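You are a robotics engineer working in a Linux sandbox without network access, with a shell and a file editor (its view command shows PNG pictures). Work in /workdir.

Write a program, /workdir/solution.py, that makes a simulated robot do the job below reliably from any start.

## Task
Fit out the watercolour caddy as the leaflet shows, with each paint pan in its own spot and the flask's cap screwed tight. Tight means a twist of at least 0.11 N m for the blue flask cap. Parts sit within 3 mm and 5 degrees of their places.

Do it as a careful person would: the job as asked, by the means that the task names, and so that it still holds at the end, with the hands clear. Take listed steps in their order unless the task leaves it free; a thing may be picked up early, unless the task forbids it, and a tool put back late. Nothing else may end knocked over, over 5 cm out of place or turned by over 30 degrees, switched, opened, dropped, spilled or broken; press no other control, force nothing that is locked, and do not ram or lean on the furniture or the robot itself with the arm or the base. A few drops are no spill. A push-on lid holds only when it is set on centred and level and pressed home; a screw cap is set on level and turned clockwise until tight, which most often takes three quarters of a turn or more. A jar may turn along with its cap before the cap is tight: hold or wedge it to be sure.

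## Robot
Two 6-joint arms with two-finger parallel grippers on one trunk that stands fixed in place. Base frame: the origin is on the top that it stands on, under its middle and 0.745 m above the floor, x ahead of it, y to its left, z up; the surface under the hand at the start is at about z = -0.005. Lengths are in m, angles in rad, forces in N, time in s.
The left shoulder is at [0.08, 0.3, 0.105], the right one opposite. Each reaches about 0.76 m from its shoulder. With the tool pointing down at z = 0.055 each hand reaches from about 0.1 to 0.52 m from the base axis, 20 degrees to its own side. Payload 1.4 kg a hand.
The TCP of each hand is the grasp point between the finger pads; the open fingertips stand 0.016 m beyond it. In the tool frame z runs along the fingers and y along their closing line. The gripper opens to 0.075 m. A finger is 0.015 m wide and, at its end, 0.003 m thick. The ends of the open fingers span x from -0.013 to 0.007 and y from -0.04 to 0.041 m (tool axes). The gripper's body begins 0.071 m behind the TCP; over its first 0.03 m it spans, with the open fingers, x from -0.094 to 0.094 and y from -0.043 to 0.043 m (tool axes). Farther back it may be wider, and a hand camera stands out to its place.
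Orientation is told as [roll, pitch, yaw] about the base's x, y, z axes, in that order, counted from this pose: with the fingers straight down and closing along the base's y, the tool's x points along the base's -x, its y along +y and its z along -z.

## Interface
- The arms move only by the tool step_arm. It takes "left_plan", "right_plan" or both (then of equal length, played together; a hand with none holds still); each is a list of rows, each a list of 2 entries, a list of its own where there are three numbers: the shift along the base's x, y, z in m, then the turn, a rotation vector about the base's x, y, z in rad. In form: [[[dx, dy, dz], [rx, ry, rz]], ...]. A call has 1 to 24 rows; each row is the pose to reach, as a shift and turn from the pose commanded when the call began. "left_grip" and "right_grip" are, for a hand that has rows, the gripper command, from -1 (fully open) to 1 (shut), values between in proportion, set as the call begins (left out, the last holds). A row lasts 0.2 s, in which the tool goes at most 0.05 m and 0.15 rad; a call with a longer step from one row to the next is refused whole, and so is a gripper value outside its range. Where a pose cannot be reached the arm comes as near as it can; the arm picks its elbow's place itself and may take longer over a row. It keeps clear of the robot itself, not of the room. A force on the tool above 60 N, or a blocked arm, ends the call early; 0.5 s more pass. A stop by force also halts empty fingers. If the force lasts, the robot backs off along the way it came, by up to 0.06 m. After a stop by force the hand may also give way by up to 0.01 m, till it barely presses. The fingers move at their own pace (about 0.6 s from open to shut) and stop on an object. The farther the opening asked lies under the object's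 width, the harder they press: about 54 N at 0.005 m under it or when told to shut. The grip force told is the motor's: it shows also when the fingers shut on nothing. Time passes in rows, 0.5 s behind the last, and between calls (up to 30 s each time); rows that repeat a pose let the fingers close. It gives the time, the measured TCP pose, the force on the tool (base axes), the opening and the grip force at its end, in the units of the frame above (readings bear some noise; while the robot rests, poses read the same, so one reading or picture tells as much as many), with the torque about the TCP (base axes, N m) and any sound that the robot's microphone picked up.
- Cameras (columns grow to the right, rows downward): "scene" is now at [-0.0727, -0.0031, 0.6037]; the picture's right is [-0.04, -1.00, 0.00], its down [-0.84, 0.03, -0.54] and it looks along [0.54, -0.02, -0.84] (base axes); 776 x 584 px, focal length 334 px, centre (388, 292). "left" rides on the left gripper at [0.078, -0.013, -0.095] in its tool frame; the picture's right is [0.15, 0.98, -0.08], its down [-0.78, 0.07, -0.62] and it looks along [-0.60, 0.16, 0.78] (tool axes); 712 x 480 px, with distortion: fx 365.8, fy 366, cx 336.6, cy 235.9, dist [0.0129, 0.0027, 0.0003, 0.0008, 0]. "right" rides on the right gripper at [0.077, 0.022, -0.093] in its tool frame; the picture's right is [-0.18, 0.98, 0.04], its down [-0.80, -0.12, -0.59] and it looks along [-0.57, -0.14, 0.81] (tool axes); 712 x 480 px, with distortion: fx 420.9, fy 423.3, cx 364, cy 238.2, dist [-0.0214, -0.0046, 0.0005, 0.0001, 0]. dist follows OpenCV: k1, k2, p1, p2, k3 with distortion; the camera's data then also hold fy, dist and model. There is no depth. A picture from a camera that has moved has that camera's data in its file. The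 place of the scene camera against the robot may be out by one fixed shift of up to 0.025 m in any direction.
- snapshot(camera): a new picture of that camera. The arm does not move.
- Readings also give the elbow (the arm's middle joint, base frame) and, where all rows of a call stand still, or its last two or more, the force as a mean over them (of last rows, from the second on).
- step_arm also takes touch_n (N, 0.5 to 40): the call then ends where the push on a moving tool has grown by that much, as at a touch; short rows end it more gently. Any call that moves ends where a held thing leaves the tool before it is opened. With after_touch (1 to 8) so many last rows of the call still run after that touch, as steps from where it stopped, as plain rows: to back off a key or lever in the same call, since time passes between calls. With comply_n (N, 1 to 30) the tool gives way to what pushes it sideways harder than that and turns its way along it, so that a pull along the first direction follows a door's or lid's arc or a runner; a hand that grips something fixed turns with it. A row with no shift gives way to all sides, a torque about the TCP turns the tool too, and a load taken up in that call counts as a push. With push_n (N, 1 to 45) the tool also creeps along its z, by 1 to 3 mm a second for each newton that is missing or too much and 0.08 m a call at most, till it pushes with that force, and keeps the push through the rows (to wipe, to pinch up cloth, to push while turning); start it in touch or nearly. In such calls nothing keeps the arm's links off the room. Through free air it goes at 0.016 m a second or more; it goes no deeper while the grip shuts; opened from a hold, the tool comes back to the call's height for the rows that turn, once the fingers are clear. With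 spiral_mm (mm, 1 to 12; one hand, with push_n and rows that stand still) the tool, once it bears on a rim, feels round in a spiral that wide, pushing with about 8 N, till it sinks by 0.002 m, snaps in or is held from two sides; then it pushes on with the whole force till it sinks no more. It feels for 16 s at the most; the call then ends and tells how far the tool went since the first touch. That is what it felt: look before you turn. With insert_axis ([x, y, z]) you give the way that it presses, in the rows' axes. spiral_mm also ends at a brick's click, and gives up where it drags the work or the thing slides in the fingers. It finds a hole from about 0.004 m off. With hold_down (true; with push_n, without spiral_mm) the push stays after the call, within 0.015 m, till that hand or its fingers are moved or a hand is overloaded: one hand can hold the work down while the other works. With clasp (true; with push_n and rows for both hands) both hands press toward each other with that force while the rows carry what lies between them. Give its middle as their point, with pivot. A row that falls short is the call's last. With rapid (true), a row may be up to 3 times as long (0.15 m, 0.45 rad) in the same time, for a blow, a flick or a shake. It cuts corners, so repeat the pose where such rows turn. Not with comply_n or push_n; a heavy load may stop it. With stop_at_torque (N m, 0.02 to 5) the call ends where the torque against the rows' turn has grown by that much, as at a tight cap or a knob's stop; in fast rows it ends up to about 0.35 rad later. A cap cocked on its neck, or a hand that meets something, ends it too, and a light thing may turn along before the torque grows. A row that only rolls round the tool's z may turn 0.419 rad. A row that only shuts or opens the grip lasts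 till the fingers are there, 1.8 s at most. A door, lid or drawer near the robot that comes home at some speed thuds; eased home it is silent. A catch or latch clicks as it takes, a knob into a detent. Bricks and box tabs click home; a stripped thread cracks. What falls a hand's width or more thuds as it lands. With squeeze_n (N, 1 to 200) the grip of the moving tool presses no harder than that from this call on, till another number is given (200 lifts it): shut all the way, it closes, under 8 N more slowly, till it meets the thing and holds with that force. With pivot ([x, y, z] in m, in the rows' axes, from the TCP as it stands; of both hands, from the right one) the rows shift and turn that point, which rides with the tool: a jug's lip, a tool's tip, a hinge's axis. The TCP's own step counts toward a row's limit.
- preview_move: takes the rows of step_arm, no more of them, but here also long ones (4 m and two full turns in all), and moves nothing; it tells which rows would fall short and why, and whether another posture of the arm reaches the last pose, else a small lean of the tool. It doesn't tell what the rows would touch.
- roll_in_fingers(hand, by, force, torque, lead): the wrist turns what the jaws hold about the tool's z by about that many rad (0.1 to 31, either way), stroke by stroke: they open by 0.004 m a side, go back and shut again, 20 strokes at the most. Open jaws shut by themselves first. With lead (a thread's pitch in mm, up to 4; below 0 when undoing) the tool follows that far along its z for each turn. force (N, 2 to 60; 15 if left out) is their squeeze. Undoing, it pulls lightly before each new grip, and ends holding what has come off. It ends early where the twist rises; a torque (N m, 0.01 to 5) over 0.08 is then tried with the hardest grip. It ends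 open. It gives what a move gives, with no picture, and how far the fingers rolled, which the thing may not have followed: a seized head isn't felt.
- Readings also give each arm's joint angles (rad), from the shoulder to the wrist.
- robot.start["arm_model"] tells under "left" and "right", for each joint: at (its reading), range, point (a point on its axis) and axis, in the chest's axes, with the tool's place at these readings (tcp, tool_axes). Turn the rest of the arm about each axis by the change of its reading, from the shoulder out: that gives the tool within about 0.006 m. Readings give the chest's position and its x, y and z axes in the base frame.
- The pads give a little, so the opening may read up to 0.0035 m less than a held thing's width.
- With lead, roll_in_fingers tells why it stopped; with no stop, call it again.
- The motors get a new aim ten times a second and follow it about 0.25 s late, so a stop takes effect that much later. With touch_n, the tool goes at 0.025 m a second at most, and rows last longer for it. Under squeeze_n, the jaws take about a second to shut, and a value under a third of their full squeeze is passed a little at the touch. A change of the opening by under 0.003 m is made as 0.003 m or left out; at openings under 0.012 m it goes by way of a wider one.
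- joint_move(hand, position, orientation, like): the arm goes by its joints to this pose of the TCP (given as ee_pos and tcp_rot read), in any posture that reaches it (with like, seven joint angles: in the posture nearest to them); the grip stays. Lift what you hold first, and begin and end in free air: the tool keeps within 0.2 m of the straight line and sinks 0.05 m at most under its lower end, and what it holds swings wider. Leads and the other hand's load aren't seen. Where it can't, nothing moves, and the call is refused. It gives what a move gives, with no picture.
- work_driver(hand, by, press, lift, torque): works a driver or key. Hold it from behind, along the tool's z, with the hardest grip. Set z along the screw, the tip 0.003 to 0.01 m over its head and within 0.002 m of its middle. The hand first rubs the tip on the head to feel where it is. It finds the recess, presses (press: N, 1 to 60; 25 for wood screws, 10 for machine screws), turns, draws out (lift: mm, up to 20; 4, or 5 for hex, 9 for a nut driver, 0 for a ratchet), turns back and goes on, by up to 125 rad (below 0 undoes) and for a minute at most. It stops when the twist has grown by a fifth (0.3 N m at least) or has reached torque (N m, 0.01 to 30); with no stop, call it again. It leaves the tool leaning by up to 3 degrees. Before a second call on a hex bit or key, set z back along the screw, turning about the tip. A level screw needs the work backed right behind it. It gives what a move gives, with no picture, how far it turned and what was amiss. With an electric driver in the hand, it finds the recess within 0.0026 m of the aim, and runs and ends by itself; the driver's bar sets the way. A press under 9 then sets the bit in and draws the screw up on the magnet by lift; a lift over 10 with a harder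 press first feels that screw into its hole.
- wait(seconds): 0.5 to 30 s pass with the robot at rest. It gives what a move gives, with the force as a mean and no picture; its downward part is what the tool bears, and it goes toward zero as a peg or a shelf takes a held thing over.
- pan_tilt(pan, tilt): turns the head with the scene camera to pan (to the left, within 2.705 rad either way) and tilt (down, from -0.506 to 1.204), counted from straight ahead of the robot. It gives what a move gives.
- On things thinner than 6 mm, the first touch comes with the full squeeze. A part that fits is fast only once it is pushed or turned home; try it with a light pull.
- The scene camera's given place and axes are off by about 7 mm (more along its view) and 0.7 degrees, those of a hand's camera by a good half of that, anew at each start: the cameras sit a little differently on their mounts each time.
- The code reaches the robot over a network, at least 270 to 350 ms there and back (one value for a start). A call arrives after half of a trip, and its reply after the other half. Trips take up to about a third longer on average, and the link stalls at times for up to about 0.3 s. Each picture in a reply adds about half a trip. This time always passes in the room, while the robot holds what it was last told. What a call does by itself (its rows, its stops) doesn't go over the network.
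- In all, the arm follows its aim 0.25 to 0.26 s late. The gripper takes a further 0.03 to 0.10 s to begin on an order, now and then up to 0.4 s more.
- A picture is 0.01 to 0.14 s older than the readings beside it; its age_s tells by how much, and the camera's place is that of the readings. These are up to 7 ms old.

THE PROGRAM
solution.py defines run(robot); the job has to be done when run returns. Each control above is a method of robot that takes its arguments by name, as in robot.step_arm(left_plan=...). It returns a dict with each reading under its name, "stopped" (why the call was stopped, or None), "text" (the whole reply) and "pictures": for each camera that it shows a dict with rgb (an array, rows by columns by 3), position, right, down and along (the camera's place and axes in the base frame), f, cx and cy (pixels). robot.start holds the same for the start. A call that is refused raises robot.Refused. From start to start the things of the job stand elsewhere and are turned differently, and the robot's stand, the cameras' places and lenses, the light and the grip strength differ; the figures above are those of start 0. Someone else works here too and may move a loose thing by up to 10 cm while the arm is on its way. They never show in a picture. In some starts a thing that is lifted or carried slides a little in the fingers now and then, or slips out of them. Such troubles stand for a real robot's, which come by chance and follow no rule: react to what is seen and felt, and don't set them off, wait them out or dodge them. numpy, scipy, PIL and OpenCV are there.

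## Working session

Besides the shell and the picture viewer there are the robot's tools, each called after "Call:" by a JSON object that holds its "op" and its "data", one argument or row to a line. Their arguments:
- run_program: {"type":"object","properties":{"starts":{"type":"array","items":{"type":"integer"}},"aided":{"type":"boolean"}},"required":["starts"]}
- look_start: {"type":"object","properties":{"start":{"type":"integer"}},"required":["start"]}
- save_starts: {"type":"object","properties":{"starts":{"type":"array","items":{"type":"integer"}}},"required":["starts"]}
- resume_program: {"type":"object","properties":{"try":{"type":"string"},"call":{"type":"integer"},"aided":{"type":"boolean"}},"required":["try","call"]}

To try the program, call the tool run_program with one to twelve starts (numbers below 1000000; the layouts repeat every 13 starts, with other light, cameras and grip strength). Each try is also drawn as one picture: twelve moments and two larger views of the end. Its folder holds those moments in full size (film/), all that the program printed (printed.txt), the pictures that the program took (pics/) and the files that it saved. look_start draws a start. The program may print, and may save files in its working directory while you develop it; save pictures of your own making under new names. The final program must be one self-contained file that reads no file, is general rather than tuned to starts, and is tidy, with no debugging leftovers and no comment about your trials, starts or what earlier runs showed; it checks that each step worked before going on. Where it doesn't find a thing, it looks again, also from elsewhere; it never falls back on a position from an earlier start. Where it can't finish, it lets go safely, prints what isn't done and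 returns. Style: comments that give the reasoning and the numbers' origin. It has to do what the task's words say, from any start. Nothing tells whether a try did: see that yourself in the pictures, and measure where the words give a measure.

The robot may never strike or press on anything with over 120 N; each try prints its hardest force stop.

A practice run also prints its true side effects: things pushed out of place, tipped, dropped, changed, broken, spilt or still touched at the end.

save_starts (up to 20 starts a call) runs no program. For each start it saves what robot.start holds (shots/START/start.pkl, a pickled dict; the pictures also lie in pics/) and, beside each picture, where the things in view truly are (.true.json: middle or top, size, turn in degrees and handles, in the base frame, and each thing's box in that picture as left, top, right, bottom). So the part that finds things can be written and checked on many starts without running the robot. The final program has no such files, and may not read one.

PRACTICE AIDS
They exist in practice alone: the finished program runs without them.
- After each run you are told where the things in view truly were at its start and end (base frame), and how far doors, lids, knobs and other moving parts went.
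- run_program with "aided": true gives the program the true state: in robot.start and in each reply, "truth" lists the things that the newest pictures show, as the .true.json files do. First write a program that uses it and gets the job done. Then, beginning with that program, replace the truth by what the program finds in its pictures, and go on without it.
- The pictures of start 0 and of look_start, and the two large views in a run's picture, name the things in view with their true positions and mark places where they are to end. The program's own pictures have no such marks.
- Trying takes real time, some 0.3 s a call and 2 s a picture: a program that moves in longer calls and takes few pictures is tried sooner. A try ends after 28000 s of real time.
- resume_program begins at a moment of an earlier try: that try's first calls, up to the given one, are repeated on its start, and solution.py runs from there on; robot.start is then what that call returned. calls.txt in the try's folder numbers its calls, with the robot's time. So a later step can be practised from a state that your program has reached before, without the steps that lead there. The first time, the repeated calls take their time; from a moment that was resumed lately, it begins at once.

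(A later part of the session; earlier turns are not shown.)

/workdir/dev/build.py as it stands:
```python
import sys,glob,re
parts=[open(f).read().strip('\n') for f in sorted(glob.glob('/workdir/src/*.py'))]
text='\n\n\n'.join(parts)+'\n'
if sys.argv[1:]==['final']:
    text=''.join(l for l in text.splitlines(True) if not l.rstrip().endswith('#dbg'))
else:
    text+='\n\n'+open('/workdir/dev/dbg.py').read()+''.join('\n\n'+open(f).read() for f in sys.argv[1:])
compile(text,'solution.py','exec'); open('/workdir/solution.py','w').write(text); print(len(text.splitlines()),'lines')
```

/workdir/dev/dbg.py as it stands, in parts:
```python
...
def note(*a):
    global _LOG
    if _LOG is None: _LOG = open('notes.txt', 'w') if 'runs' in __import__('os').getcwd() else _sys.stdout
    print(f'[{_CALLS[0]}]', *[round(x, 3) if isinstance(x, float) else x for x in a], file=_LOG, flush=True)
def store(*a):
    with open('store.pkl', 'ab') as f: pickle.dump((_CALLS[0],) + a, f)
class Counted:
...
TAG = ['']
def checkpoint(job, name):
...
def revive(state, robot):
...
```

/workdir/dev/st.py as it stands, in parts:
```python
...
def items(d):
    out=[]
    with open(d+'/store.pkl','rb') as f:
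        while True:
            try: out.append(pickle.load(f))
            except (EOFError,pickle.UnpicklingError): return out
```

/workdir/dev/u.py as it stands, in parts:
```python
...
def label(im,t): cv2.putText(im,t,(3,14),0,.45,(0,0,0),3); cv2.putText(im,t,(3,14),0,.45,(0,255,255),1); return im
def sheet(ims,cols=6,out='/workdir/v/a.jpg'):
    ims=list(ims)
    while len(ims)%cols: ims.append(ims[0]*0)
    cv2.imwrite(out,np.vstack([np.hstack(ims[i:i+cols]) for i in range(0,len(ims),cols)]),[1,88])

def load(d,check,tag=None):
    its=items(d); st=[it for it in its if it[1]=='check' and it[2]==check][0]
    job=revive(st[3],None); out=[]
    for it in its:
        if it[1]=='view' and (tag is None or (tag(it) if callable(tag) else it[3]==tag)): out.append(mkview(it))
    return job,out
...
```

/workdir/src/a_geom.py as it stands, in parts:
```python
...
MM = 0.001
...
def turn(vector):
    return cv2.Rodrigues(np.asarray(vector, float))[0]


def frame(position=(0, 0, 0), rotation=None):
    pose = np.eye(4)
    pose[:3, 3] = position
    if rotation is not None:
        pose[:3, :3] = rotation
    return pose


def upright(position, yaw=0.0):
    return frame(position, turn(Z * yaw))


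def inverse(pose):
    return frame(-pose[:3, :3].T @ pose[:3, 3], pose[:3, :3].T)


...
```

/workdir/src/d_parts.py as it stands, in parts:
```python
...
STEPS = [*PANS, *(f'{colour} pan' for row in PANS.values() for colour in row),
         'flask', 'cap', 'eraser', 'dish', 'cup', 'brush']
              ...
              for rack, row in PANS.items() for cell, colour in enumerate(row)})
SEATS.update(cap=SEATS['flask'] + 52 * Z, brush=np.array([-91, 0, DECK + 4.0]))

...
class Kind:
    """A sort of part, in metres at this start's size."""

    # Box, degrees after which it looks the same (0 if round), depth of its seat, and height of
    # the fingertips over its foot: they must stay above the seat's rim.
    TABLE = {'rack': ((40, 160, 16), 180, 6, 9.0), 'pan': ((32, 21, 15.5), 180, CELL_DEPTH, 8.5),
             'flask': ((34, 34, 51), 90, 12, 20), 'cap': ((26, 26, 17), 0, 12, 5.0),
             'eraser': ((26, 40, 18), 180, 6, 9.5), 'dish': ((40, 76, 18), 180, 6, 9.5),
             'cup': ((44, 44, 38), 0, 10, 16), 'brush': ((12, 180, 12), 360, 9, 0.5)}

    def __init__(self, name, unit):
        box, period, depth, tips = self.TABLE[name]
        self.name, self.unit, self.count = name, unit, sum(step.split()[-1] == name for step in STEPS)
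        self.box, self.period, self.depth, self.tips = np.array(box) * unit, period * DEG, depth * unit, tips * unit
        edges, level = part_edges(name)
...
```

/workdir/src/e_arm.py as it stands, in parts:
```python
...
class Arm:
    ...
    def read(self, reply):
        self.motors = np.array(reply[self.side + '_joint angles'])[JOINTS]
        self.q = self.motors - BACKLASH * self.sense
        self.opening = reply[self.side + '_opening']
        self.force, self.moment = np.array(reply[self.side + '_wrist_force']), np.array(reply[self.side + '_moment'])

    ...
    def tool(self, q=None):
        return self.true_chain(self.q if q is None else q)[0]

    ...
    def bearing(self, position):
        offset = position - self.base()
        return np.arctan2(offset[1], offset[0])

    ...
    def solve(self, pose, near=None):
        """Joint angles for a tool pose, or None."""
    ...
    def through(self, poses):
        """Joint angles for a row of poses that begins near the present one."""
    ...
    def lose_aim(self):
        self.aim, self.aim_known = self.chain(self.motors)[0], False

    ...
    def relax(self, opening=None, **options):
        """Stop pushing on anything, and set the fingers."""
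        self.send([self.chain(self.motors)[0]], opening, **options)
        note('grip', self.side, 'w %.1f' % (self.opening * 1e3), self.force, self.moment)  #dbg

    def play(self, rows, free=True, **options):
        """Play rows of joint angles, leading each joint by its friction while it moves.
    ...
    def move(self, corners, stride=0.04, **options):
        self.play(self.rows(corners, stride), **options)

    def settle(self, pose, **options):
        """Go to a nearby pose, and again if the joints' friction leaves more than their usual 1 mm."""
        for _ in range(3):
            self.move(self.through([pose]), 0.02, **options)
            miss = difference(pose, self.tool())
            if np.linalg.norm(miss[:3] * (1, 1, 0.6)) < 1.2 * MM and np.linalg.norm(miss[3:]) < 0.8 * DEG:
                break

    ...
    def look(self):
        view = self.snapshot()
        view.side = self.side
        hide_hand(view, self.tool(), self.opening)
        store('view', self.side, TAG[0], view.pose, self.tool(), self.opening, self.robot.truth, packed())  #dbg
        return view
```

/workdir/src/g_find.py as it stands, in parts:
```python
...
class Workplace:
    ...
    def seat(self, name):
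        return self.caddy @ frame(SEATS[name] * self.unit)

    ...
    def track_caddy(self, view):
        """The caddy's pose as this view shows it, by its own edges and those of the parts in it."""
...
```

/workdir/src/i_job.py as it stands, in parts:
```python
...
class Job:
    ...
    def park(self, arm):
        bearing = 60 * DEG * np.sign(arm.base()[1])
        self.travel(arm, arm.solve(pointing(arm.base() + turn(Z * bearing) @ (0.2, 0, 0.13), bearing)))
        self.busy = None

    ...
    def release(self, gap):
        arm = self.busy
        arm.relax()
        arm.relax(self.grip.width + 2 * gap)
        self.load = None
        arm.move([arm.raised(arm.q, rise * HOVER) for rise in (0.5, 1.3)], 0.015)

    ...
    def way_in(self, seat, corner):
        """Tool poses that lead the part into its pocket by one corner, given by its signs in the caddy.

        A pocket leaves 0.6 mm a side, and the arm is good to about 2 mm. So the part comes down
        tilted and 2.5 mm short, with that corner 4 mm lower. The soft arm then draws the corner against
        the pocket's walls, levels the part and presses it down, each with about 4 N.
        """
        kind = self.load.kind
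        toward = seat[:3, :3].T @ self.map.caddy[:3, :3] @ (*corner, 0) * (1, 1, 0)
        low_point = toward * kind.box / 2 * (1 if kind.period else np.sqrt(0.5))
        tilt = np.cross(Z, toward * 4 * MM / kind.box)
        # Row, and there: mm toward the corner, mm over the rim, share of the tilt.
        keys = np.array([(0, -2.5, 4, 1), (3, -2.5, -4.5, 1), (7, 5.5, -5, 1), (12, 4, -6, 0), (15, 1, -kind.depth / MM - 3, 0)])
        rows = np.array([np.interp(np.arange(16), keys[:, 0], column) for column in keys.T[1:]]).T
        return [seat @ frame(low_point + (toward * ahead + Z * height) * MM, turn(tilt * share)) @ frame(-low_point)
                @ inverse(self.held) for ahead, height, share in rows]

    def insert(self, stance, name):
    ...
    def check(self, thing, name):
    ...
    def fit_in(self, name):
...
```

View /workdir/runs/015_start52/film.png

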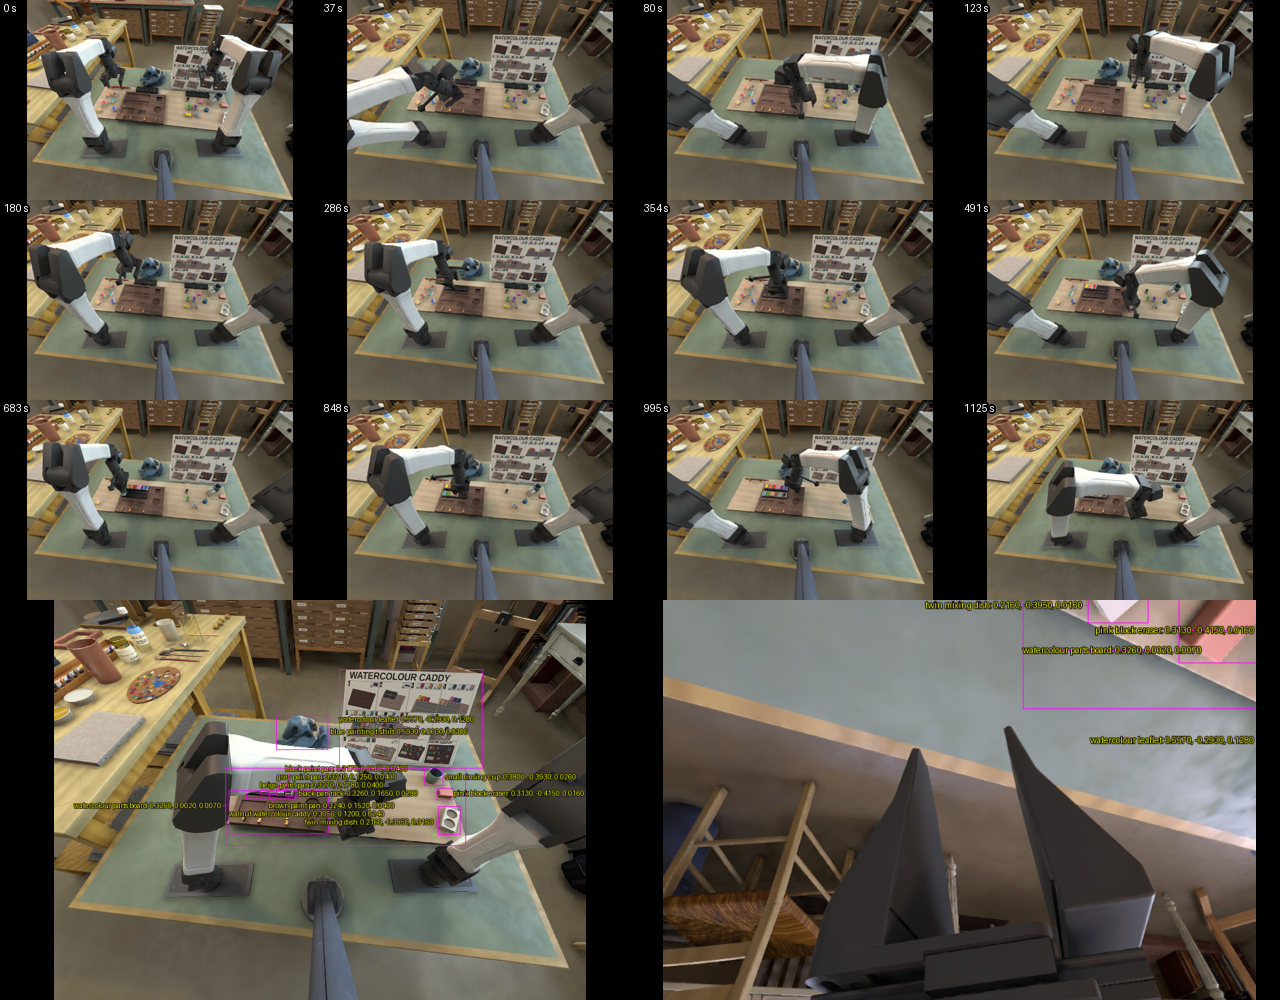

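```bash
cd /workdir && awk -F'[][]' '$2>=487' runs/015_start52/notes.txt | cut -c1-250 | head -60; tail -12 runs/015_start52/calls.txt | cut -c1-400; ls runs/015_start52 runs/015_start52/film
```

```text
[487] play right 8 True [-2.  -0.5  0.4 -1.3  0.   0. ] [ 0.6 -0.2  0.   1.  -0.9 -2. ] [ 0.   1.1 -0.3] w 34.7
[487] ROUTE cap left True 0.452 2.325 0 0.027
[488] play right 21 True [ 1.5  2.9  2.3 -4.8  1.9 -0.5] [ 0.3 -0.6 -1.2 -0.6  1.9  2. ] [-0.3  0.5 -0.2] w 34.7
[490] play left 42 True [ -3.3   1.4  -1.1   1.3 -10.9  -2.3] [-0.5 -0.1 -0.7 -2.2 10.8  1. ] [-0.6 -0.4  0.4] w 75.0
[491] track cap 0.866 1.0 [ 3.2 -0.7  4.2 -3.3  6.1 -7.5]
[492] play left 5 True [-1.1  2.9 -3.6  4.4 -0.5 -4.8] [ 0.3  0.1 -0.2  3.3  1.8 -3.7] [ 0.3  2.  -0.1] w 44.2
[493] play left 6 False [-2.4 -4.4  5.2 -4.2 -1.5 -1.8] [ 0.6  0.5  0.3 -3.6  0.2  0.6] [0.2 0.5 0. ] w 39.3
[494] grip left w 26.2 [0.6 0.3 2.1] [-0.05  0.01 -0.01]
[494] stray cap [-0.7  0.   0.3  0.   1.1  0. ] gap 0.006 cost 0.465 dw -0.6
[495] play left 14 True [-0.4  3.6 -3.7  9.5  3.5 -0.6] [-0.4  1.5 -0.4  9.1  3.8 -0.2] [-0.6  1.  -0.4] w 26.2
[496] held cap 0.923 0.611 [ -1.7   0.   -0.1   1.5 -20.   -0. ]
[496] caddy 0.671 324 [-0.1 -1.4  0.8 -7.4 -9.1  1.2]
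[497] play left 6 True [-4.6  6.3 -5.1  4.4 -3.4 -0.1] [ 1.   1.  -1.4  1.7  6.3  4.5] [0.4 0.3 1.2] w 26.2
[498] play left 4 True [-2.6  6.3 -5.   5.3 -1.4 -0.1] [ 0.5  0.8 -1.3  3.8  5.5  2.5] [-1.6  0.8 -1.2] w 26.2
[499] held cap 0.908 0.611 [-0.   0.   0.   1.7  1.1  0. ]
[499] caddy 0.612 305 [  0.6   1.2   0.2 -11.6  -5.4   2.4]
[500] play left 18 False [  0.6 -30.2 -23.8  29.4   7.5  -0.4] [  0.4   1.   18.3 -12.5 -22.4  -0.8] [-0.2 -0.2  7.6] w 26.2
[500] PRESSED cap (0, 0) [-1.1 -0.1  2.9 20.5 15.3 -0.9] [-0.2 -0.2  7.6]
[500] CHECKPOINT cap on cpu 64 t 1056
[501] TEXT fingers rolled: 0.297
[501] TEXT strokes: 3
[501] TEXT stopped: the twist at the wrist rose to the torque asked for
[501] ROLLED [ 0.798  0.702  1.082  1.396  1.52  -0.901] 0.075 [-0.001 -0.001 -0.014] {'stopped': 'the twist at the wrist rose to the torque asked for', 'time_s': 1111.8, 'head pan, tilt': [0.002, 1.0], 'fingers rolled': 0.297, 'strokes': 3, 'picture
[502] grip left w 74.8 [-0.5  0.8 -1.1] [ 0.01 -0.03  0.01]
[503] TEXT stopped in row 1 (left hand): the held thing left the tool; the commanded pose is now the measured one
[503] STOP left stopped in row 1 (left hand): the held thing left the tool; the commanded pose is now the measured one
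[503] TROUBLE the left arm was stopped: stopped in row 1 (left hand): the held thing left the tool; the commanded pose is now the measured one
[503] CHECKPOINT trouble cpu 64 t 1116
[504] grip left w 34.3 [-0.7 -0.1  0.1] [-0.04  0.02  0.  ]
[505] play left 21 True [  3.7 -19.6 -32.1  27.3   1.4  -0.3] [ -0.1  -3.4  15.5 -22.2  -9.5  -4. ] [ 0.1 -1.   6.3] w 34.3
[506] held cap 0.425 1.0 [ 0.8 -0.2 -1.6  0.2  0.2  0.1]
496 1047.6 s snapshot
497 1049.8 s step_arm
498 1051.2 s step_arm
499 1051.5 s snapshot
500 1055.8 s step_arm
501 1111.8 s roll_in_fingers
502 1112.8 s step_arm
503 1115.9 s step_arm
504 1116.8 s step_arm
505 1121.9 s step_arm
506 1122.2 s snapshot
507 1124.9 s step_arm
runs/015_start52:
calls.txt
film
film.png
notes.txt
pics
printed.txt
solution.py
store.pkl

runs/015_start52/film:
00_0s.png
01_37s.png
02_80s.png
03_123s.png
04_180s.png
05_286s.png
06_354s.png
07_491s.png
08_683s.png
09_848s.png
10_995s.png
11_1125s.png
```

```bash
cd /workdir && ls runs/015_start52/pics | tail -12; cat dev/x4.py; cat dev/st.py; python3 - <<'E'
import cv2,glob,numpy as np
fs=sorted(glob.glob('/workdir/runs/015_start52/pics/*.png'))[-4:]
print(fs)
ims=[cv2.imread(f) for f in fs]
if ims: cv2.imwrite('/workdir/v/a.jpg',np.vstack([np.hstack(ims[:2]),np.hstack(ims[2:])]))
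E
```

```text
530_right.json
530_right.png
535_right.json
535_right.png
543_left.json
543_left.png
548_left.json
548_left.png
552_left.json
552_left.png
560_left.json
560_left.png
def run(robot):
    import re
    job = Job(Counted(robot)); out = []
    for arm in job.arms: job.park(arm)
    arm = job.arms[0]
    job.travel(arm, arm.solve(pointing(arm.base() + (0.26, 0, 0.12), 0)), opening=0.05)
    for b in (0, -0.7, 1.1):
      for z in (0.03, 0.07, 0.125):
        for lean in (-0.5, -0.25, 0, 0.25, 0.5) if b == 0 else (0,):
            line = []
            for roll in np.arange(-2, 2.1, 0.5):
                R = np.r_[0.3, np.linspace(0.25, 0.074, 23)]
                r = robot.preview_move(left_plan=[difference(arm.aim, pointing(arm.base() + turn(Z * b) @ (r, 0, z), b + roll, lean)).reshape(2, 3).tolist() for r in R])
                out.append((b, z, lean, roll, r['text']))
    pickle.dump(out, open('prev.pkl', 'wb'))
import pickle,glob,sys,numpy as np
np.set_printoptions(precision=2,suppress=True,linewidth=220)
def items(d):
    out=[]
    with open(d+'/store.pkl','rb') as f:
        while True:
            try: out.append(pickle.load(f))
            except (EOFError,pickle.UnpicklingError): return out
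['/workdir/runs/015_start52/pics/543_left.png', '/workdir/runs/015_start52/pics/548_left.png', '/workdir/runs/015_start52/pics/552_left.png', '/workdir/runs/015_start52/pics/560_left.png']
```

View /workdir/v/a.jpg

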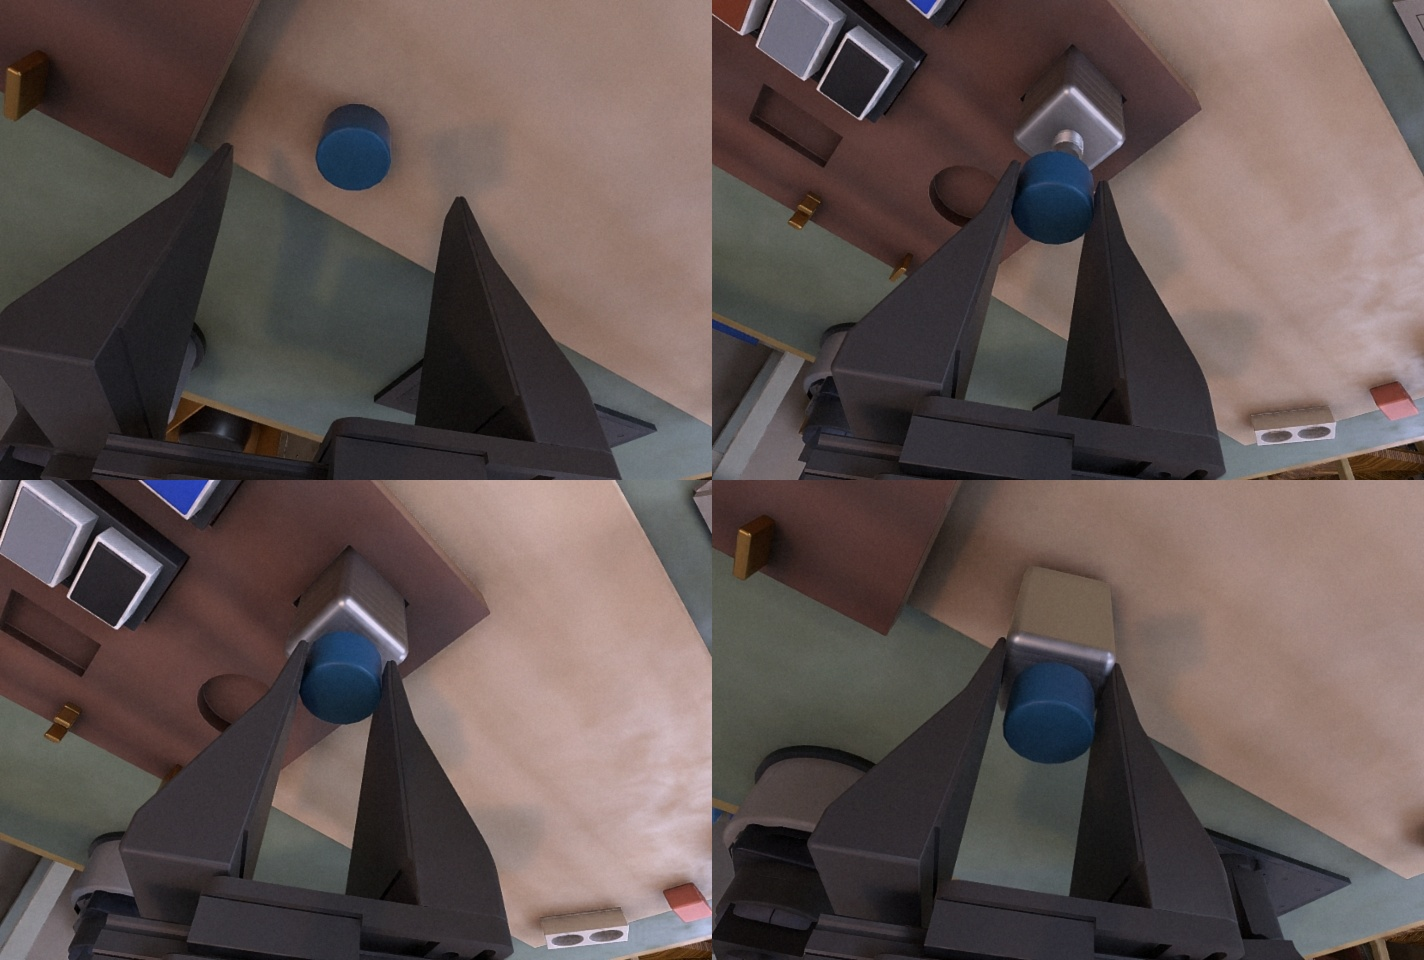

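```bash
cd /workdir && cat >> dev/dbg.py <<'E'
def resume(robot, run, name, nth=0):
    its = []
    with open(f'/workdir/runs/{run}/store.pkl', 'rb') as f:
        while True:
            try: it = pickle.load(f)
            except EOFError: break
            if it[1] == 'check' and it[2] == name: its.append(it)
    _CALLS[0] = its[nth][0]; cv2.setNumThreads(1)
    return revive(its[nth][3], Counted(robot))
def truths(job, *keys):
    return [(t['name'], t['centre'], t.get('yaw'), t.get('tilt'), t.get('foot_top_z'), t.get('size')) for t in job.robot.truth or () if any(k in t['name'] for k in keys)]
E
python3 - <<'E'
import sys; sys.path.insert(0,'/workdir/dev'); from ed import *
sub('i_job.py',"""        return [seat @ frame(low_point + (toward * ahead + Z * height) * MM, turn(tilt * share)) @ frame(-low_point)
                @ inverse(self.held) for ahead, height, share in rows]""","""        return [seat @ frame(low_point + Z * kind.depth + (toward * ahead + Z * height) * MM, turn(tilt * share))
                @ frame(-low_point) @ inverse(self.held) for ahead, height, share in rows]""")
sub('d_parts.py',"'cap': ((26, 26, 17), 0, 12, 5.0)","'cap': ((26, 26, 17), 0, 8.5, 5.0)")
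sub('d_parts.py',"SEATS['flask'] + 52 * Z","SEATS['flask'] + 55.5 * Z")
E
cat > dev/x5.py <<'E'
def screw(self):
    arm = self.busy
    arm.relax()
    arm.look(); note('CAP', truths(self, 'flask', 'caddy'))
    for _ in range(1):
        reply = self.robot.roll_in_fingers(hand=arm.side, by=20, force=15, torque=0.15, lead=2)
        arm.read(reply)
        note('ROLLED', arm.motors, arm.opening, ((arm.tool() @ self.held)[:3, 3] - self.map.seat('cap')[:3, 3])*1e3, arm.force, arm.moment)
        arm.look(); note('CAP', truths(self, 'flask', 'caddy'))
        print([t for t in self.robot.truth if 'cap' in t['name']])
    arm.lose_aim()
Job.screw = screw
def run(robot):
    job = resume(robot, '015_start52', 'flask')
    for name in STEPS[-5:]:
        job.fit_in(name); checkpoint(job, name)
    job.park(job.busy)
E
python3 dev/build.py dev/x5.py
```

```text
1542 lines
```

Call:
{"op": "resume_program", "data": {
  "try": "015_start52",
  "call": 476,
  "aided": true
}}

```text
start 52: the program crashed; ended at 1220 s after 72 calls; force stops 0; side effects: none; picture: runs/016_start52/film.png
truly, at the start (base frame, m): walnut watercolour caddy middle [0.305, 0.12, 0.024], turned -97.0 degrees; black pan rack middle [0.453, 0.102, 0.015], turned 83.0 degrees; black pan rack middle [0.409, -0.26, 0.015], turned 83.0 degrees; yellow paint pan middle [0.245, -0.165, 0.015], turned -11.0 degrees; orange paint pan middle [0.41, 0.376, 0.015], turned 71.0 degrees; red paint pan middle [0.336, 0.383, 0.015], turned 143.0 degrees; pink paint pan middle [0.347, -0.268, 0.015], turned -104.0 degrees; purple paint pan middle [0.299, -0.222, 0.015], turned 65.0 degrees; blue paint pan middle [0.289, 0.304, 0.015], turned -61.0 degrees; teal paint pan middle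 [0.355, 0.334, 0.015], turned 69.0 degrees; green paint pan middle [0.301, -0.181, 0.015], turned -101.0 degrees; beige paint pan middle [0.284, 0.4, 0.015], turned -34.0 degrees; brown paint pan middle [0.407, 0.331, 0.015], turned -109.0 degrees; grey paint pan middle [0.245, -0.22, 0.015], turned -29.0 degrees; black paint pan middle [0.365, -0.184, 0.015], turned 65.0 degrees; square water flask middle [0.337, -0.334, 0.04], turned -154.0 degrees
truly, at the end (base frame, m): walnut watercolour caddy middle [0.305, 0.12, 0.024], turned -97.0 degrees; black pan rack middle [0.385, 0.158, 0.029], turned 83.0 degrees; black pan rack middle [0.326, 0.165, 0.029], turned -97.0 degrees; red paint pan middle [0.387, 0.171, 0.04], turned -97.0 degrees; pink paint pan middle [0.383, 0.144, 0.04], turned 83.0 degrees; purple paint pan middle [0.38, 0.117, 0.04], turned -97.0 degrees; blue paint pan middle [0.377, 0.091, 0.04], turned -97.0 degrees; beige paint pan middle [0.327, 0.178, 0.04], turned 83.0 degrees; brown paint pan middle [0.324, 0.152, 0.04], turned 83.0 degrees; grey paint pan middle [0.321, 0.125, 0.04], turned -97.0 degrees; black paint pan middle [0.317, 0.098, 0.04], turned 83.0 degrees; square water flask middle [0.361, 0.014, 0.047], turned -97.0 degrees; small rinsing cup middle [0.38, -0.393, 0.026], turned 53.0 degrees; twin mixing dish middle [0.263, -0.141, 0.016], turned -17.0 degrees; pink block eraser middle [0.257, 0.121, 0.03], turned -97.0 degrees; blue flask cap middle [0.361, 0.014, 0.08], turned 101.0 degrees
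[]
Traceback (most recent call last):
  File "solution.py", line 1541, in run
    job.fit_in(name); checkpoint(job, name)
    ~~~~~~~~~~^^^^^^
  File "solution.py", line 1428, in fit_in
    self.take(thing, take)
    ~~~~~~~~~^^^^^^^^^^^^^
  File "solution.py", line 1305, in take
    raise Trouble(f'the {thing.name} is not where it was')
<run_path>.Trouble: the dish is not where it was
```

```bash
cd /workdir && awk -F'[][]' '$2>=494' runs/016_start52/notes.txt | cut -c1-330 | head -90; cat > dev/last.py <<'E'
import cv2,glob,numpy as np,sys
from u import *
d='/workdir/runs/'+sys.argv[1]; calls=[int(a) for a in sys.argv[2:]]
ims=[label(cv2.resize(cv2.imdecode(it[8]['rgb'],1)[:,:,::-1],None,fx=.75,fy=.75,interpolation=cv2.INTER_AREA),f'{it[0]} {it[3]}') for it in items(d) if it[1]=='view' and (it[0] in calls if len(calls)!=2 else calls[0]<=it[0]<=calls[1])]
sheet(ims,3 if len(ims)>4 else 2)
E
python3 dev/last.py 016_start52 495 560
```

```text
[494] play left 6 False [-3.9  3.2 -3.2  6.7 -1.5 -4.1] [ 0.9  1.2 -0.5  5.7  3.7 -0.2] [ 0.2  1.1 -1.6] w 39.1
[495] grip left w 26.0 [-0.3 -0.8  1.2] [ 0.   -0.01  0.04]
[495] stray cap [-2.   0.   0.2 -0.   1.9  0. ] gap 0.006 cost 0.463 dw -0.8
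[496] play left 14 True [ 1.6 11.3 -7.5  7.3  1.5 -3.6] [-0.2 -0.5 -2.6  9.   6.6 -5.1] [-1.8  1.5 -0.9] w 25.8
[497] held cap 0.927 0.593 [ -0.5   0.   -0.4   0.4 -17.5  -0. ]
[497] caddy 0.641 321 [ 0.1 -2.5  0.9 -9.6 -9.6 -2. ]
[498] play left 5 True [-2.3  5.  -1.2 -0.4 -1.5 -1.5] [ 0.7  0.2 -1.7  1.5  3.4  0.8] [ 0.5 -1.4  1. ] w 25.8
[499] play left 4 True [-1.   5.  -0.1 -2.7 -1.5 -1.5] [ 0.6 -0.4 -2.   0.6  2.5 -0.5] [-0.7 -0.2 -0.2] w 25.8
[500] play left 4 True [-3.   5.  -0.1  2.4  0.5 -1.5] [ 0.5  1.3 -2.   5.6  4.6  1.5] [-0.4 -0.5  0.3] w 25.8
[501] held cap 0.929 0.593 [-0.1  0.   0.2  1.1 -4.9 -0. ]
[501] caddy 0.687 327 [  1.4   1.3   0.4 -11.4 -11.9   3.5]
[502] play left 18 False [ 1.9 -7.5  4.8  2.6 -0.1 -2.3] [-1.7  0.5  1.6 -0.  -0.  -4.2] [-0.1  1.   1.8] w 25.8
[502] PRESSED cap (0, 0) [ 1.3 -1.2 -1.3  0.1 -0.1 -4.2] [-0.1  1.   1.8]
[502] CHECKPOINT cap on cpu 2 t 1059
[503] grip left w 25.8 [-0.3  0.4  1.4] [ 0.    0.04 -0.03]
[504] CAP [('walnut watercolour caddy', [0.305, 0.12, 0.024], -97.0, 0, [0.007, 0.042], [0.289, 0.217, 0.035]), ('square water flask', [0.361, 0.015, 0.047], -97.0, 2, [0.014, 0.081], [0.035, 0.035, 0.066])]
[505] TEXT fingers rolled: 0.157
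[505] TEXT strokes: 2
[505] TEXT stopped: the twist at the wrist rose to the torque asked for
[505] ROLLED [ 0.831  0.62   1.274  1.276  1.543 -1.307] 0.075 [ -2.587  -1.792 -31.409] [-0.8  0.2  0.2] [ 0.01 -0.01  0.04]
[506] CAP [('walnut watercolour caddy', [0.305, 0.12, 0.024], -97.0, 0, [0.007, 0.042], [0.289, 0.217, 0.035]), ('square water flask', [0.361, 0.015, 0.047], -97.0, 0, [0.014, 0.08], [0.035, 0.035, 0.066])]
[507] grip left w 75.0 [-1.   1.  -0.4] [0.   0.   0.02]
[508] grip left w 46.0 [-0.7 -0.3  0. ] [-0.04 -0.05  0.  ]
[509] play left 8 True [-0.   2.1  1.7 -1.3 -2.  -2. ] [-0.2 -0.2 -1.4  0.5  3.1 -2. ] [-0.5 -0.1 -1.1] w 46.0
[510] grip left w 75.0 [-0.5  0.  -0.6] [-0.03 -0.01 -0.03]
[511] caddy 0.73 105 [-0.2 -0.3  0.5 -7.4 -0.4 -1.7]
[511] SEATED cap 0.821 1.0 [-0.3  0.3  0.2  8.8  8.2 -0. ] None
[511] CHECKPOINT cap cpu 2 t 1140
[511] ROUTE eraser right True 0.965 1.702 0.625 0.041
[513] play left 35 True [  0.3   1.2  -0.3   3.1  -3.7 -10.2] [ -0.1  -0.7  -0.   -5.3  -1.2 -10.5] [ 0.2 -0.2  0. ] w 75.0
[514] play right 17 True [-1.8 -2.6  2.5 -2.1 -1.3  0.4] [-0.2 -0.2  0.1  0.4 -2.6 -1.9] [ 0.2  0.  -0.5] w 75.0
[515] track eraser 0.654 1.0 [ -4.8  -0.4  -0.6  -1.9 -17.3  -2.4]
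[516] play right 5 True [-2.5  4.7  1.  -1.5 -3.  -1.4] [-0.3 -0.2 -1.4  4.   2.7 -0.4] [-1.1  0.3 -0.2] w 55.0
[517] play right 6 False [ 0.5  3.2 -2.8 -2.2 -2.7 -0.2] [ 1.4  0.  -0.1  1.6 -2.7  1.3] [ 0.3  0.1 -0.1] w 52.0
[518] grip right w 39.8 [-0.1 -0.1  1.9] [0.06 0.04 0.03]
[518] stray eraser [ 1.3 -0.  -0.4  0.   2.5 -0. ] gap 0.006 cost 0.966 dw -1.4
[520] play right 27 True [-1.3  1.   6.3 -2.1  1.1 -2.3] [ 0.4 -1.2 -2.1 -5.8  1.2  0.8] [-1.5 -3.4 -1.3] w 39.6
[521] held eraser 0.823 0.729 [-2.   0.5  1.5  0.3 33.1 -4.2]
[521] caddy 0.692 796 [ 0.4 -0.2 -1.1 -6.  -2.5  2.2]
[522] play right 9 True [ 0.5  7.6  2.9 -4.6  0.5 -0.7] [-0.1  0.1 -4.1 -5.9  1.6  1.2] [-1.1  0.8  1. ] w 39.6
[523] play right 4 True [-3.   1.8  2.9 -3.6 -1.  -0.7] [ 1.1 -0.4 -1.5 -1.   1.4 -2.3] [ 0.1  2.  -0.1] w 39.6
[524] play right 4 True [-1.5  2.6  1.1  0.3  0.5 -0.7] [ 0.6 -0.8 -1.4 -4.2  1.  -0.9] [-0.4 -1.5 -0.7] w 39.6
[525] held eraser 0.824 0.729 [  1.6  -0.1   0.6   2.5 -79.1  -0.7]
[525] caddy 0.637 708 [-0.3  2.8  1.3  2.4 -3.8  4.5]
[526] play right 6 True [ 1.2 -4.1  5.8 -5.2  6.4 -0.3] [ 0.6  0.   0.5  0.8 -7.1  1.3] [0.1 1.1 1. ] w 39.6
[527] play right 18 False [ 1.1 -4.1 -4.1  8.3  5.8  1.4] [ 0.1 -0.9  2.8 -2.2 -5.2 -0.7] [1.2 1.6 2.7] w 39.6
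[527] PRESSED eraser (-1, 1) [-0.7  0.1 -0.2 -1.7 -5.4 -0.7] [1.2 1.6 2.7]
[528] grip right w 39.6 [-1.7 -1.   0.2] [ 0.03 -0.05  0.  ]
[529] grip right w 49.6 [-0.5 -0.7 -0.4] [ 0.02  0.01 -0.02]
[530] play right 8 True [ 0.  -1.  -4.7  4.6  0.  -2. ] [-0.1 -0.2  1.6  0.6 -0.4  2. ] [-0.7 -0.2 -0.1] w 49.6
[531] grip right w 74.5 [-0.9 -2.5 -0.8] [ 0.   -0.01  0.01]
[532] caddy 0.708 832 [-0.5  0.7  1.4 -2.4 -9.9 -5.1]
[532] SEATED eraser 0.825 1.0 [ -0.9  -0.2   1.5  -4.9 -11.  -12.8] None
[532] CHECKPOINT eraser cpu 3 t 1182
[532] ROUTE dish right False 0.813 0.703 0 0.041
[534] play right 27 True [-1.6 -4.3 -2.3  6.7 -1.7  0.7] [-0.6  0.4  1.5  1.5 -0.7 -2.3] [-0.1  0.1 -0.3] w 74.5
[535] track dish 0.935 0.953 [-4.5  1.1 -0.2 -1.2 11.5 -4.7]
[536] play right 5 True [-5.   1.7 -5.2  5.9 -6.7 -4.3] [ 0.2 -0.1  1.   7.  -1.4 -0.7] [-0.4  0.1 -0.3] w 54.8
[537] play right 6 False [-4.6 -2.7 -3.2  7.2 -8.3 -2.3] [-0.2  0.6  1.4  7.8 -3.2 -2.3] [-0.3  0.9 -0.5] w 54.8
[538] grip right w 40.9 [-0.6 -1.4  0.4] [ 0.   -0.01 -0.01]
[538] stray dish [-0.7 -0.   1.4  0.  -2.1 -0. ] gap 0.006 cost 1.13 dw -0.3
[539] play right 20 True [ 0.9 -1.8  7.3 -1.5  1.8 -0.1] [-1.2 -1.4 -1.2 -4.1  1.2  1. ] [-0.1 -0.6 -1.5] w 40.8
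[540] held dish 0.697 0.831 [ 0.5  0.1 -0.4  8.8  3.8 -3.1]
[541] play right 8 False [ -2.2  -3.5 -14.4  15.4  -0.1   2.1] [ 1.5  0.8  4.3  1.9 -1.5 -4.3] [-0.2  0.1  3.2] w 40.8
[542] grip right w 40.8 [0.9 0.2 0.1] [0.01 0.07 0.  ]
[543] grip right w 48.8 [ 0.   0.4 -0.6] [ 0.01  0.01 -0.03]
[544] play right 8 True [ 0.   1.3 -1.6  3.9 -2.   0. ] [-0.6 -0.1  0.2 -1.3  3.9  0. ] [ 0.3  0.  -0.2] w 48.8
[544] ROUTE dish left True 0.558 0.735 0 0.041
[545] play right 22 True [-0.5 -0.1 -2.7  4.2  1.6  3.5] [-0.4  0.2  0.8  0.3  2.1 -4. ] [-0.5  0.2  0.6] w 48.8
[547] play left 28 True [ 3.2 -3.4  6.9 -3.8  2.2  7.8] [-1.3 -0.1 -0.4  0.8 -2.1  4.6] [-1.3  1.1 -1.1] w 75.0
[548] track dish 0.125 1.0 [-4.6 10.6 -1.2 -2.8 -2.4 48.8]
```

View /workdir/v/a.jpg

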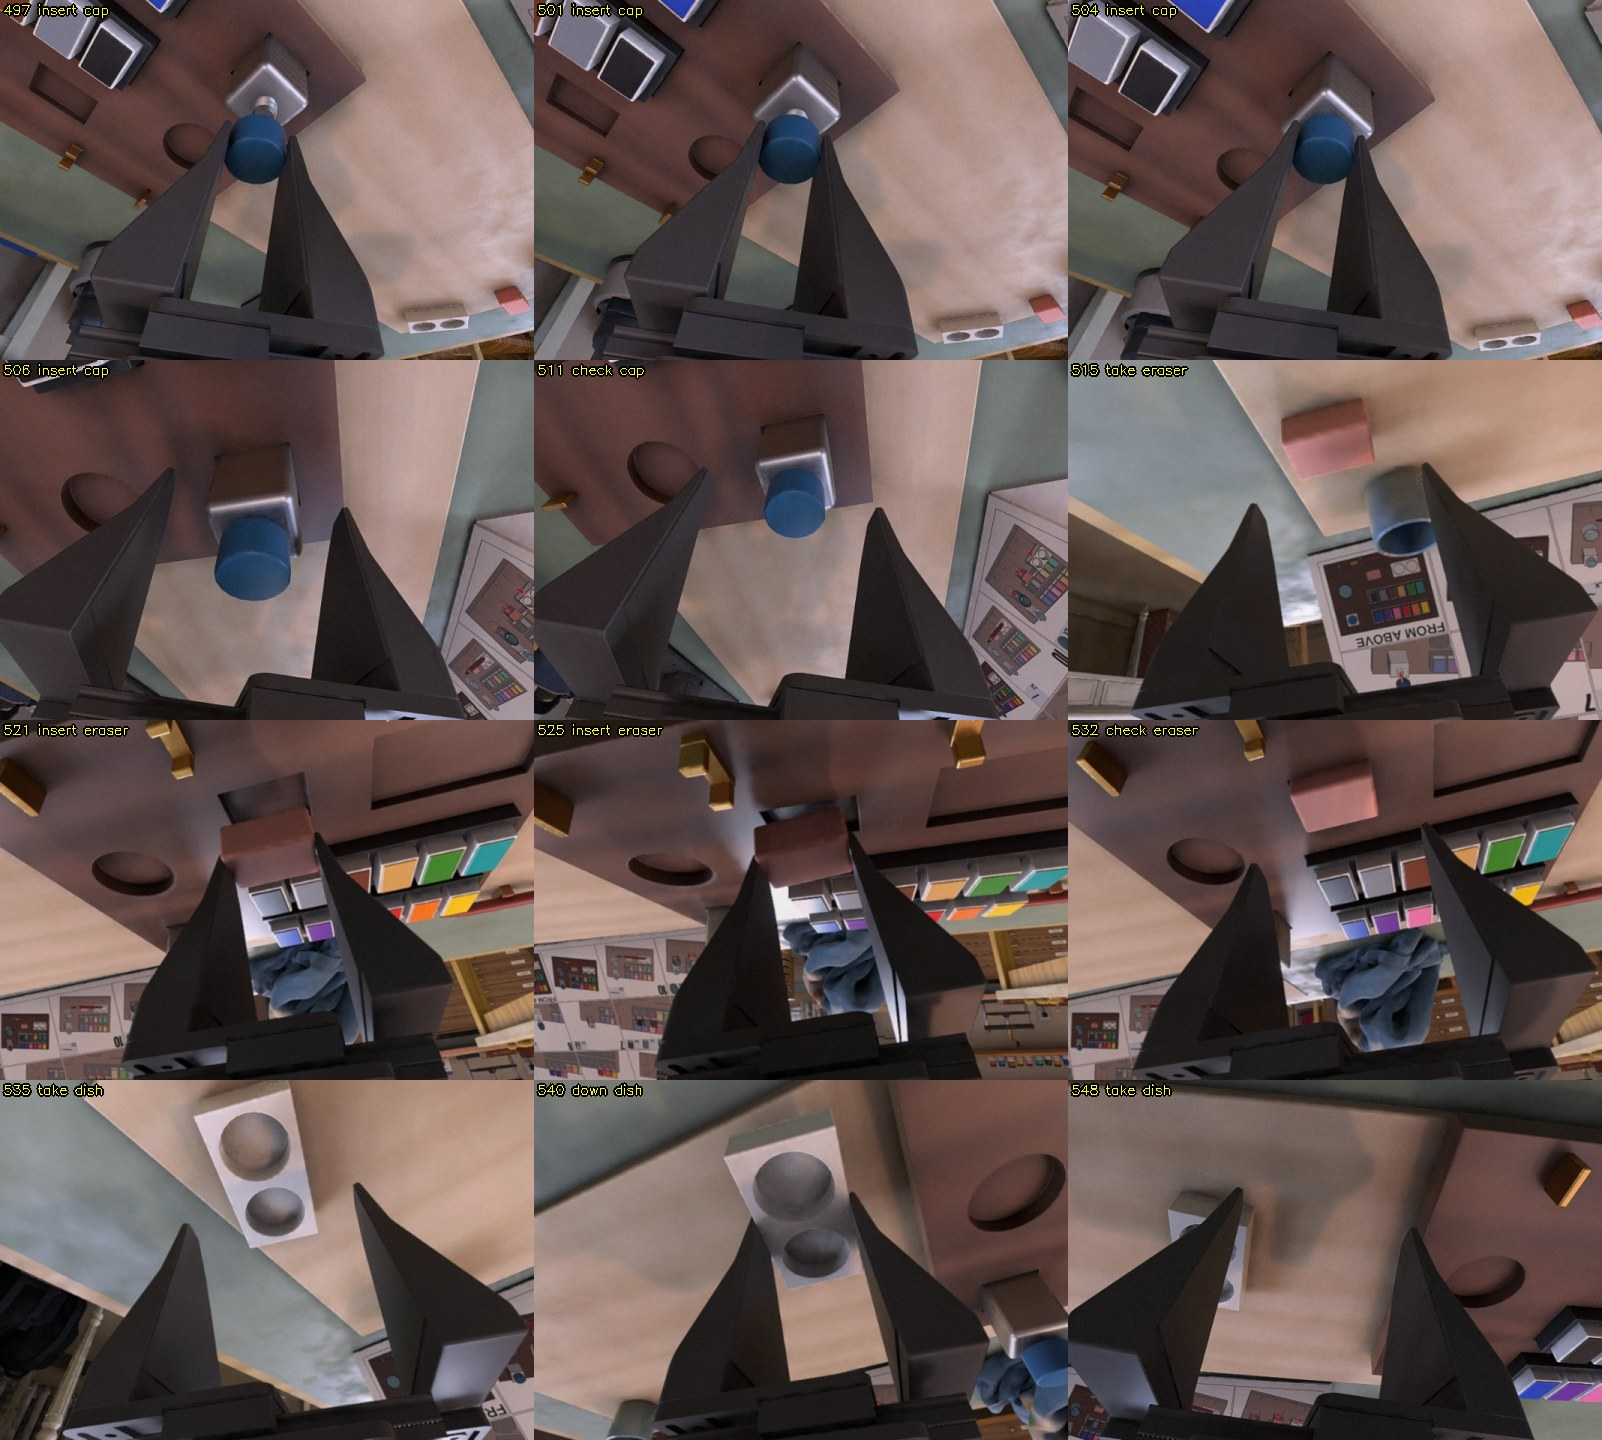

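```bash
cd /workdir && cat > dev/x5.py <<'E'
def run(robot):
    job = self = resume(robot, '016_start52', 'cap on')
    arm = self.busy
    arm.relax()
    centre = self.map.seat('cap')[:3, 3].copy()
    note('centre', centre * 1e3, (arm.tool() @ self.held)[:3, 3] * 1e3)
    centre = (arm.tool() @ self.held)[:3, 3]
    b = arm.bearing(centre)
    at = lambda roll, dz=0: upright(centre + dz * MM * Z, b + roll) @ self.grip.tool
    total = 0
    for stroke in range(5):
        arm.relax(self.grip.width + 12 * MM)
        arm.move([arm.solve(at(1.7))])
        arm.settle(at(1.7))
        arm.relax(0, squeeze_n=25)
        for roll in np.arange(1.3, -1.8, -0.3):
            arm.play(arm.through([at(roll + 0.15, -4), at(roll, -4)]), free=False)
            total += 0.3
            note('TURN %.1f' % total, 'lag', round((arm.q[5] - arm.solve(at(roll, -4))[5]) * 1e3), arm.moment, arm.force, ((arm.tool() @ inverse(self.grip.tool))[:3, 3] - centre) * 1e3)
            if abs(arm.moment[2]) > 0.25: break
        TAG[0] = 'stroke'; v = arm.look(); self.map.track_caddy(v); note('CAP', truths(self, 'flask', 'caddy'))
        if abs(arm.moment[2]) > 0.25: break
        arm.relax()
    arm.relax()
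    self.release(6 * MM)
    self.check(self.target, 'cap')
E
python3 dev/build.py dev/x5.py
```

```text
1551 lines
```

Call:
{"op": "resume_program", "data": {
  "try": "016_start52",
  "call": 502,
  "aided": true
}}

```text
start 52: the program crashed; ended at 1081 s after 10 calls; force stops 0; side effects: wj paints cap is still touched; picture: runs/017_start52/film.png
truly, at the start (base frame, m): walnut watercolour caddy middle [0.305, 0.12, 0.024], turned -97.0 degrees; black pan rack middle [0.453, 0.102, 0.015], turned 83.0 degrees; black pan rack middle [0.409, -0.26, 0.015], turned 83.0 degrees; yellow paint pan middle [0.245, -0.165, 0.015], turned -11.0 degrees; orange paint pan middle [0.41, 0.376, 0.015], turned 71.0 degrees; red paint pan middle [0.336, 0.383, 0.015], turned 143.0 degrees; pink paint pan middle [0.347, -0.268, 0.015], turned -104.0 degrees; purple paint pan middle [0.299, -0.222, 0.015], turned 65.0 degrees; blue paint pan middle [0.289, 0.304, 0.015], turned -61.0 degrees; teal paint pan middle [0.355, 0.334, 0.015], turned 69.0 degrees; green paint pan middle [0.301, -0.181, 0.015], turned -101.0 degrees; beige paint pan middle [0.284, 0.4, 0.015], turned -34.0 degrees; brown paint pan middle [0.407, 0.331, 0.015], turned -109.0 degrees; grey paint pan middle [0.245, -0.22, 0.015], turned -29.0 degrees; black paint pan middle [0.365, -0.184, 0.015], turned 65.0 degrees; square water flask middle [0.337, -0.334, 0.04], turned -154.0 degrees
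truly, at the end (base frame, m): walnut watercolour caddy middle [0.309, 0.119, 0.024], turned -95.0 degrees; black pan rack middle [0.387, 0.158, 0.029], turned 85.0 degrees; black pan rack middle [0.328, 0.164, 0.029], turned -95.0 degrees; yellow paint pan middle [0.394, 0.225, 0.04], turned 85.0 degrees; orange paint pan middle [0.391, 0.198, 0.04], turned 85.0 degrees; red paint pan middle [0.389, 0.171, 0.04], turned -95.0 degrees; pink paint pan middle [0.386, 0.145, 0.04], turned 85.0 degrees; purple paint pan middle [0.383, 0.118, 0.04], turned -95.0 degrees; blue paint pan middle [0.381, 0.092, 0.04], turned -96.0 degrees; teal paint pan middle [0.334, 0.23, 0.04], turned 85.0 degrees; green paint pan middle [0.332, 0.203, 0.04], turned 85.0 degrees; beige paint pan middle [0.329, 0.177, 0.04], turned 85.0 degrees; brown paint pan middle [0.327, 0.151, 0.04], turned 85.0 degrees; grey paint pan middle [0.324, 0.124, 0.04], turned -95.0 degrees; black paint pan middle [0.321, 0.097, 0.04], turned 85.0 degrees; square water flask middle [0.371, 0.015, 0.049], turned -95.0 degrees
Traceback (most recent call last):
  File "solution.py", line 1542, in run
    arm.play(arm.through([at(roll + 0.15, -4), at(roll, -4)]), free=False)
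             ~~~~~~~~~~~^^^^^^^^^^^^^^^^^^^^^^^^^^^^^^^^^^^^^
  File "solution.py", line 661, in through
    raise Trouble(f'the {self.side} arm cannot reach there')
<run_path>.Trouble: the left arm cannot reach there
```

```bash
cd /workdir && cat runs/017_start52/notes.txt | cut -c1-330 | head -40; python3 - <<'E'
import pickle,glob,numpy as np
np.set_printoptions(precision=3,suppress=True)
s=pickle.load(open(sorted(glob.glob('/workdir/shots/*/start.pkl'))[0],'rb'))
for k,v in s['arm_model']['left'].items(): print(k,np.array(v))
E
```

```text
[503] grip left w 25.8 [-0.3  0.7  1.1] [0.   0.01 0.  ]
[503] centre [383.965  23.296  65.336] [381.714  24.661  67.057]
[504] grip left w 38.9 [0.6 0.2 0.9] [ 0.01  0.   -0.01]
[506] play left 37 True [ 21.9   0.8 -11.8  79.1 -65.5 -21.3] [-26.1  -5.6   6.4 -14.9  92.8 -40.9] [-3.9 -1.   3.7] w 38.5
[507] play left 7 True [ 21.9 -11.9   4.2  52.  -59.1 -21.3] [-23.2  -6.4   6.8 -23.3  69.7 -41.8] [-6.1 -0.6  6.2] w 38.4
[508] play left 6 True [ 21.9 -12.2   2.2  33.9 -40.1 -24.3] [-17.7  -6.6   6.2 -19.3  42.3 -45.7] [-6.4 -1.   7.1] w 38.2
[509] play left 6 True [ 21.9 -13.2   4.2  26.9 -33.1 -28.3] [-16.2  -6.3   5.7 -17.1  33.4 -49.8] [-7.6 -1.4  8.7] w 38.2
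[510] grip left w 12.3 [-4.3 -0.1  0.9] [ 0.01  0.08 -0.02]
[511] play left 7 False [   6.4  -76.9   90.8 -117.7  -43.2  -13.2] [  0.5 -12.2   9.9 -94.5 -59.3 -21.7] [-6.7 -1.   6. ] w 0.0
[511] TURN 0.3 lag -13 [0.07 0.   0.03] [-6.7 -1.   6. ] [  1.779 -14.201   6.022]
[512] play left 7 False [ -13.   -96.8  130.1 -135.1  -87.2  -22.5] [  -1.1   -9.4    9.7 -129.2  -32.4  -13.9] [-6.2 -1.3 10.9] w 0.0
[512] TURN 0.6 lag -23 [ 0.07 -0.12  0.02] [-6.2 -1.3 10.9] [ -0.409 -12.136   5.855]
at [0.01  0.439 0.    1.33  1.405 1.562 0.012]
range [[-2.583  3.019]
 [-1.536  2.059]
 [ 0.     0.   ]
 [ 0.035  3.054]
 [-1.536  1.536]
 [ 0.035  3.107]
 [-2.059  2.059]]
point [[ 0.06   0.3   -0.041]
 [ 0.08   0.3    0.   ]
 [ 0.08   0.3    0.   ]
 [ 0.192  0.299  0.239]
 [ 0.444  0.296  0.25 ]
 [ 0.481  0.296  0.174]
 [ 0.441  0.296  0.141]]
axis [[ 0.     0.    -1.   ]
 [ 0.01   1.     0.   ]
 [ 0.     0.     0.   ]
 [ 0.01   1.     0.   ]
 [ 0.01   1.     0.   ]
 [ 1.    -0.01  -0.032]
 [ 0.032  0.008  1.   ]]
slides [False False False False False False False]
tcp [0.393 0.295 0.011]
tool_axes [[-1.    -0.002  0.032]
 [-0.002  1.    -0.008]
 [-0.032 -0.008 -1.   ]]
```

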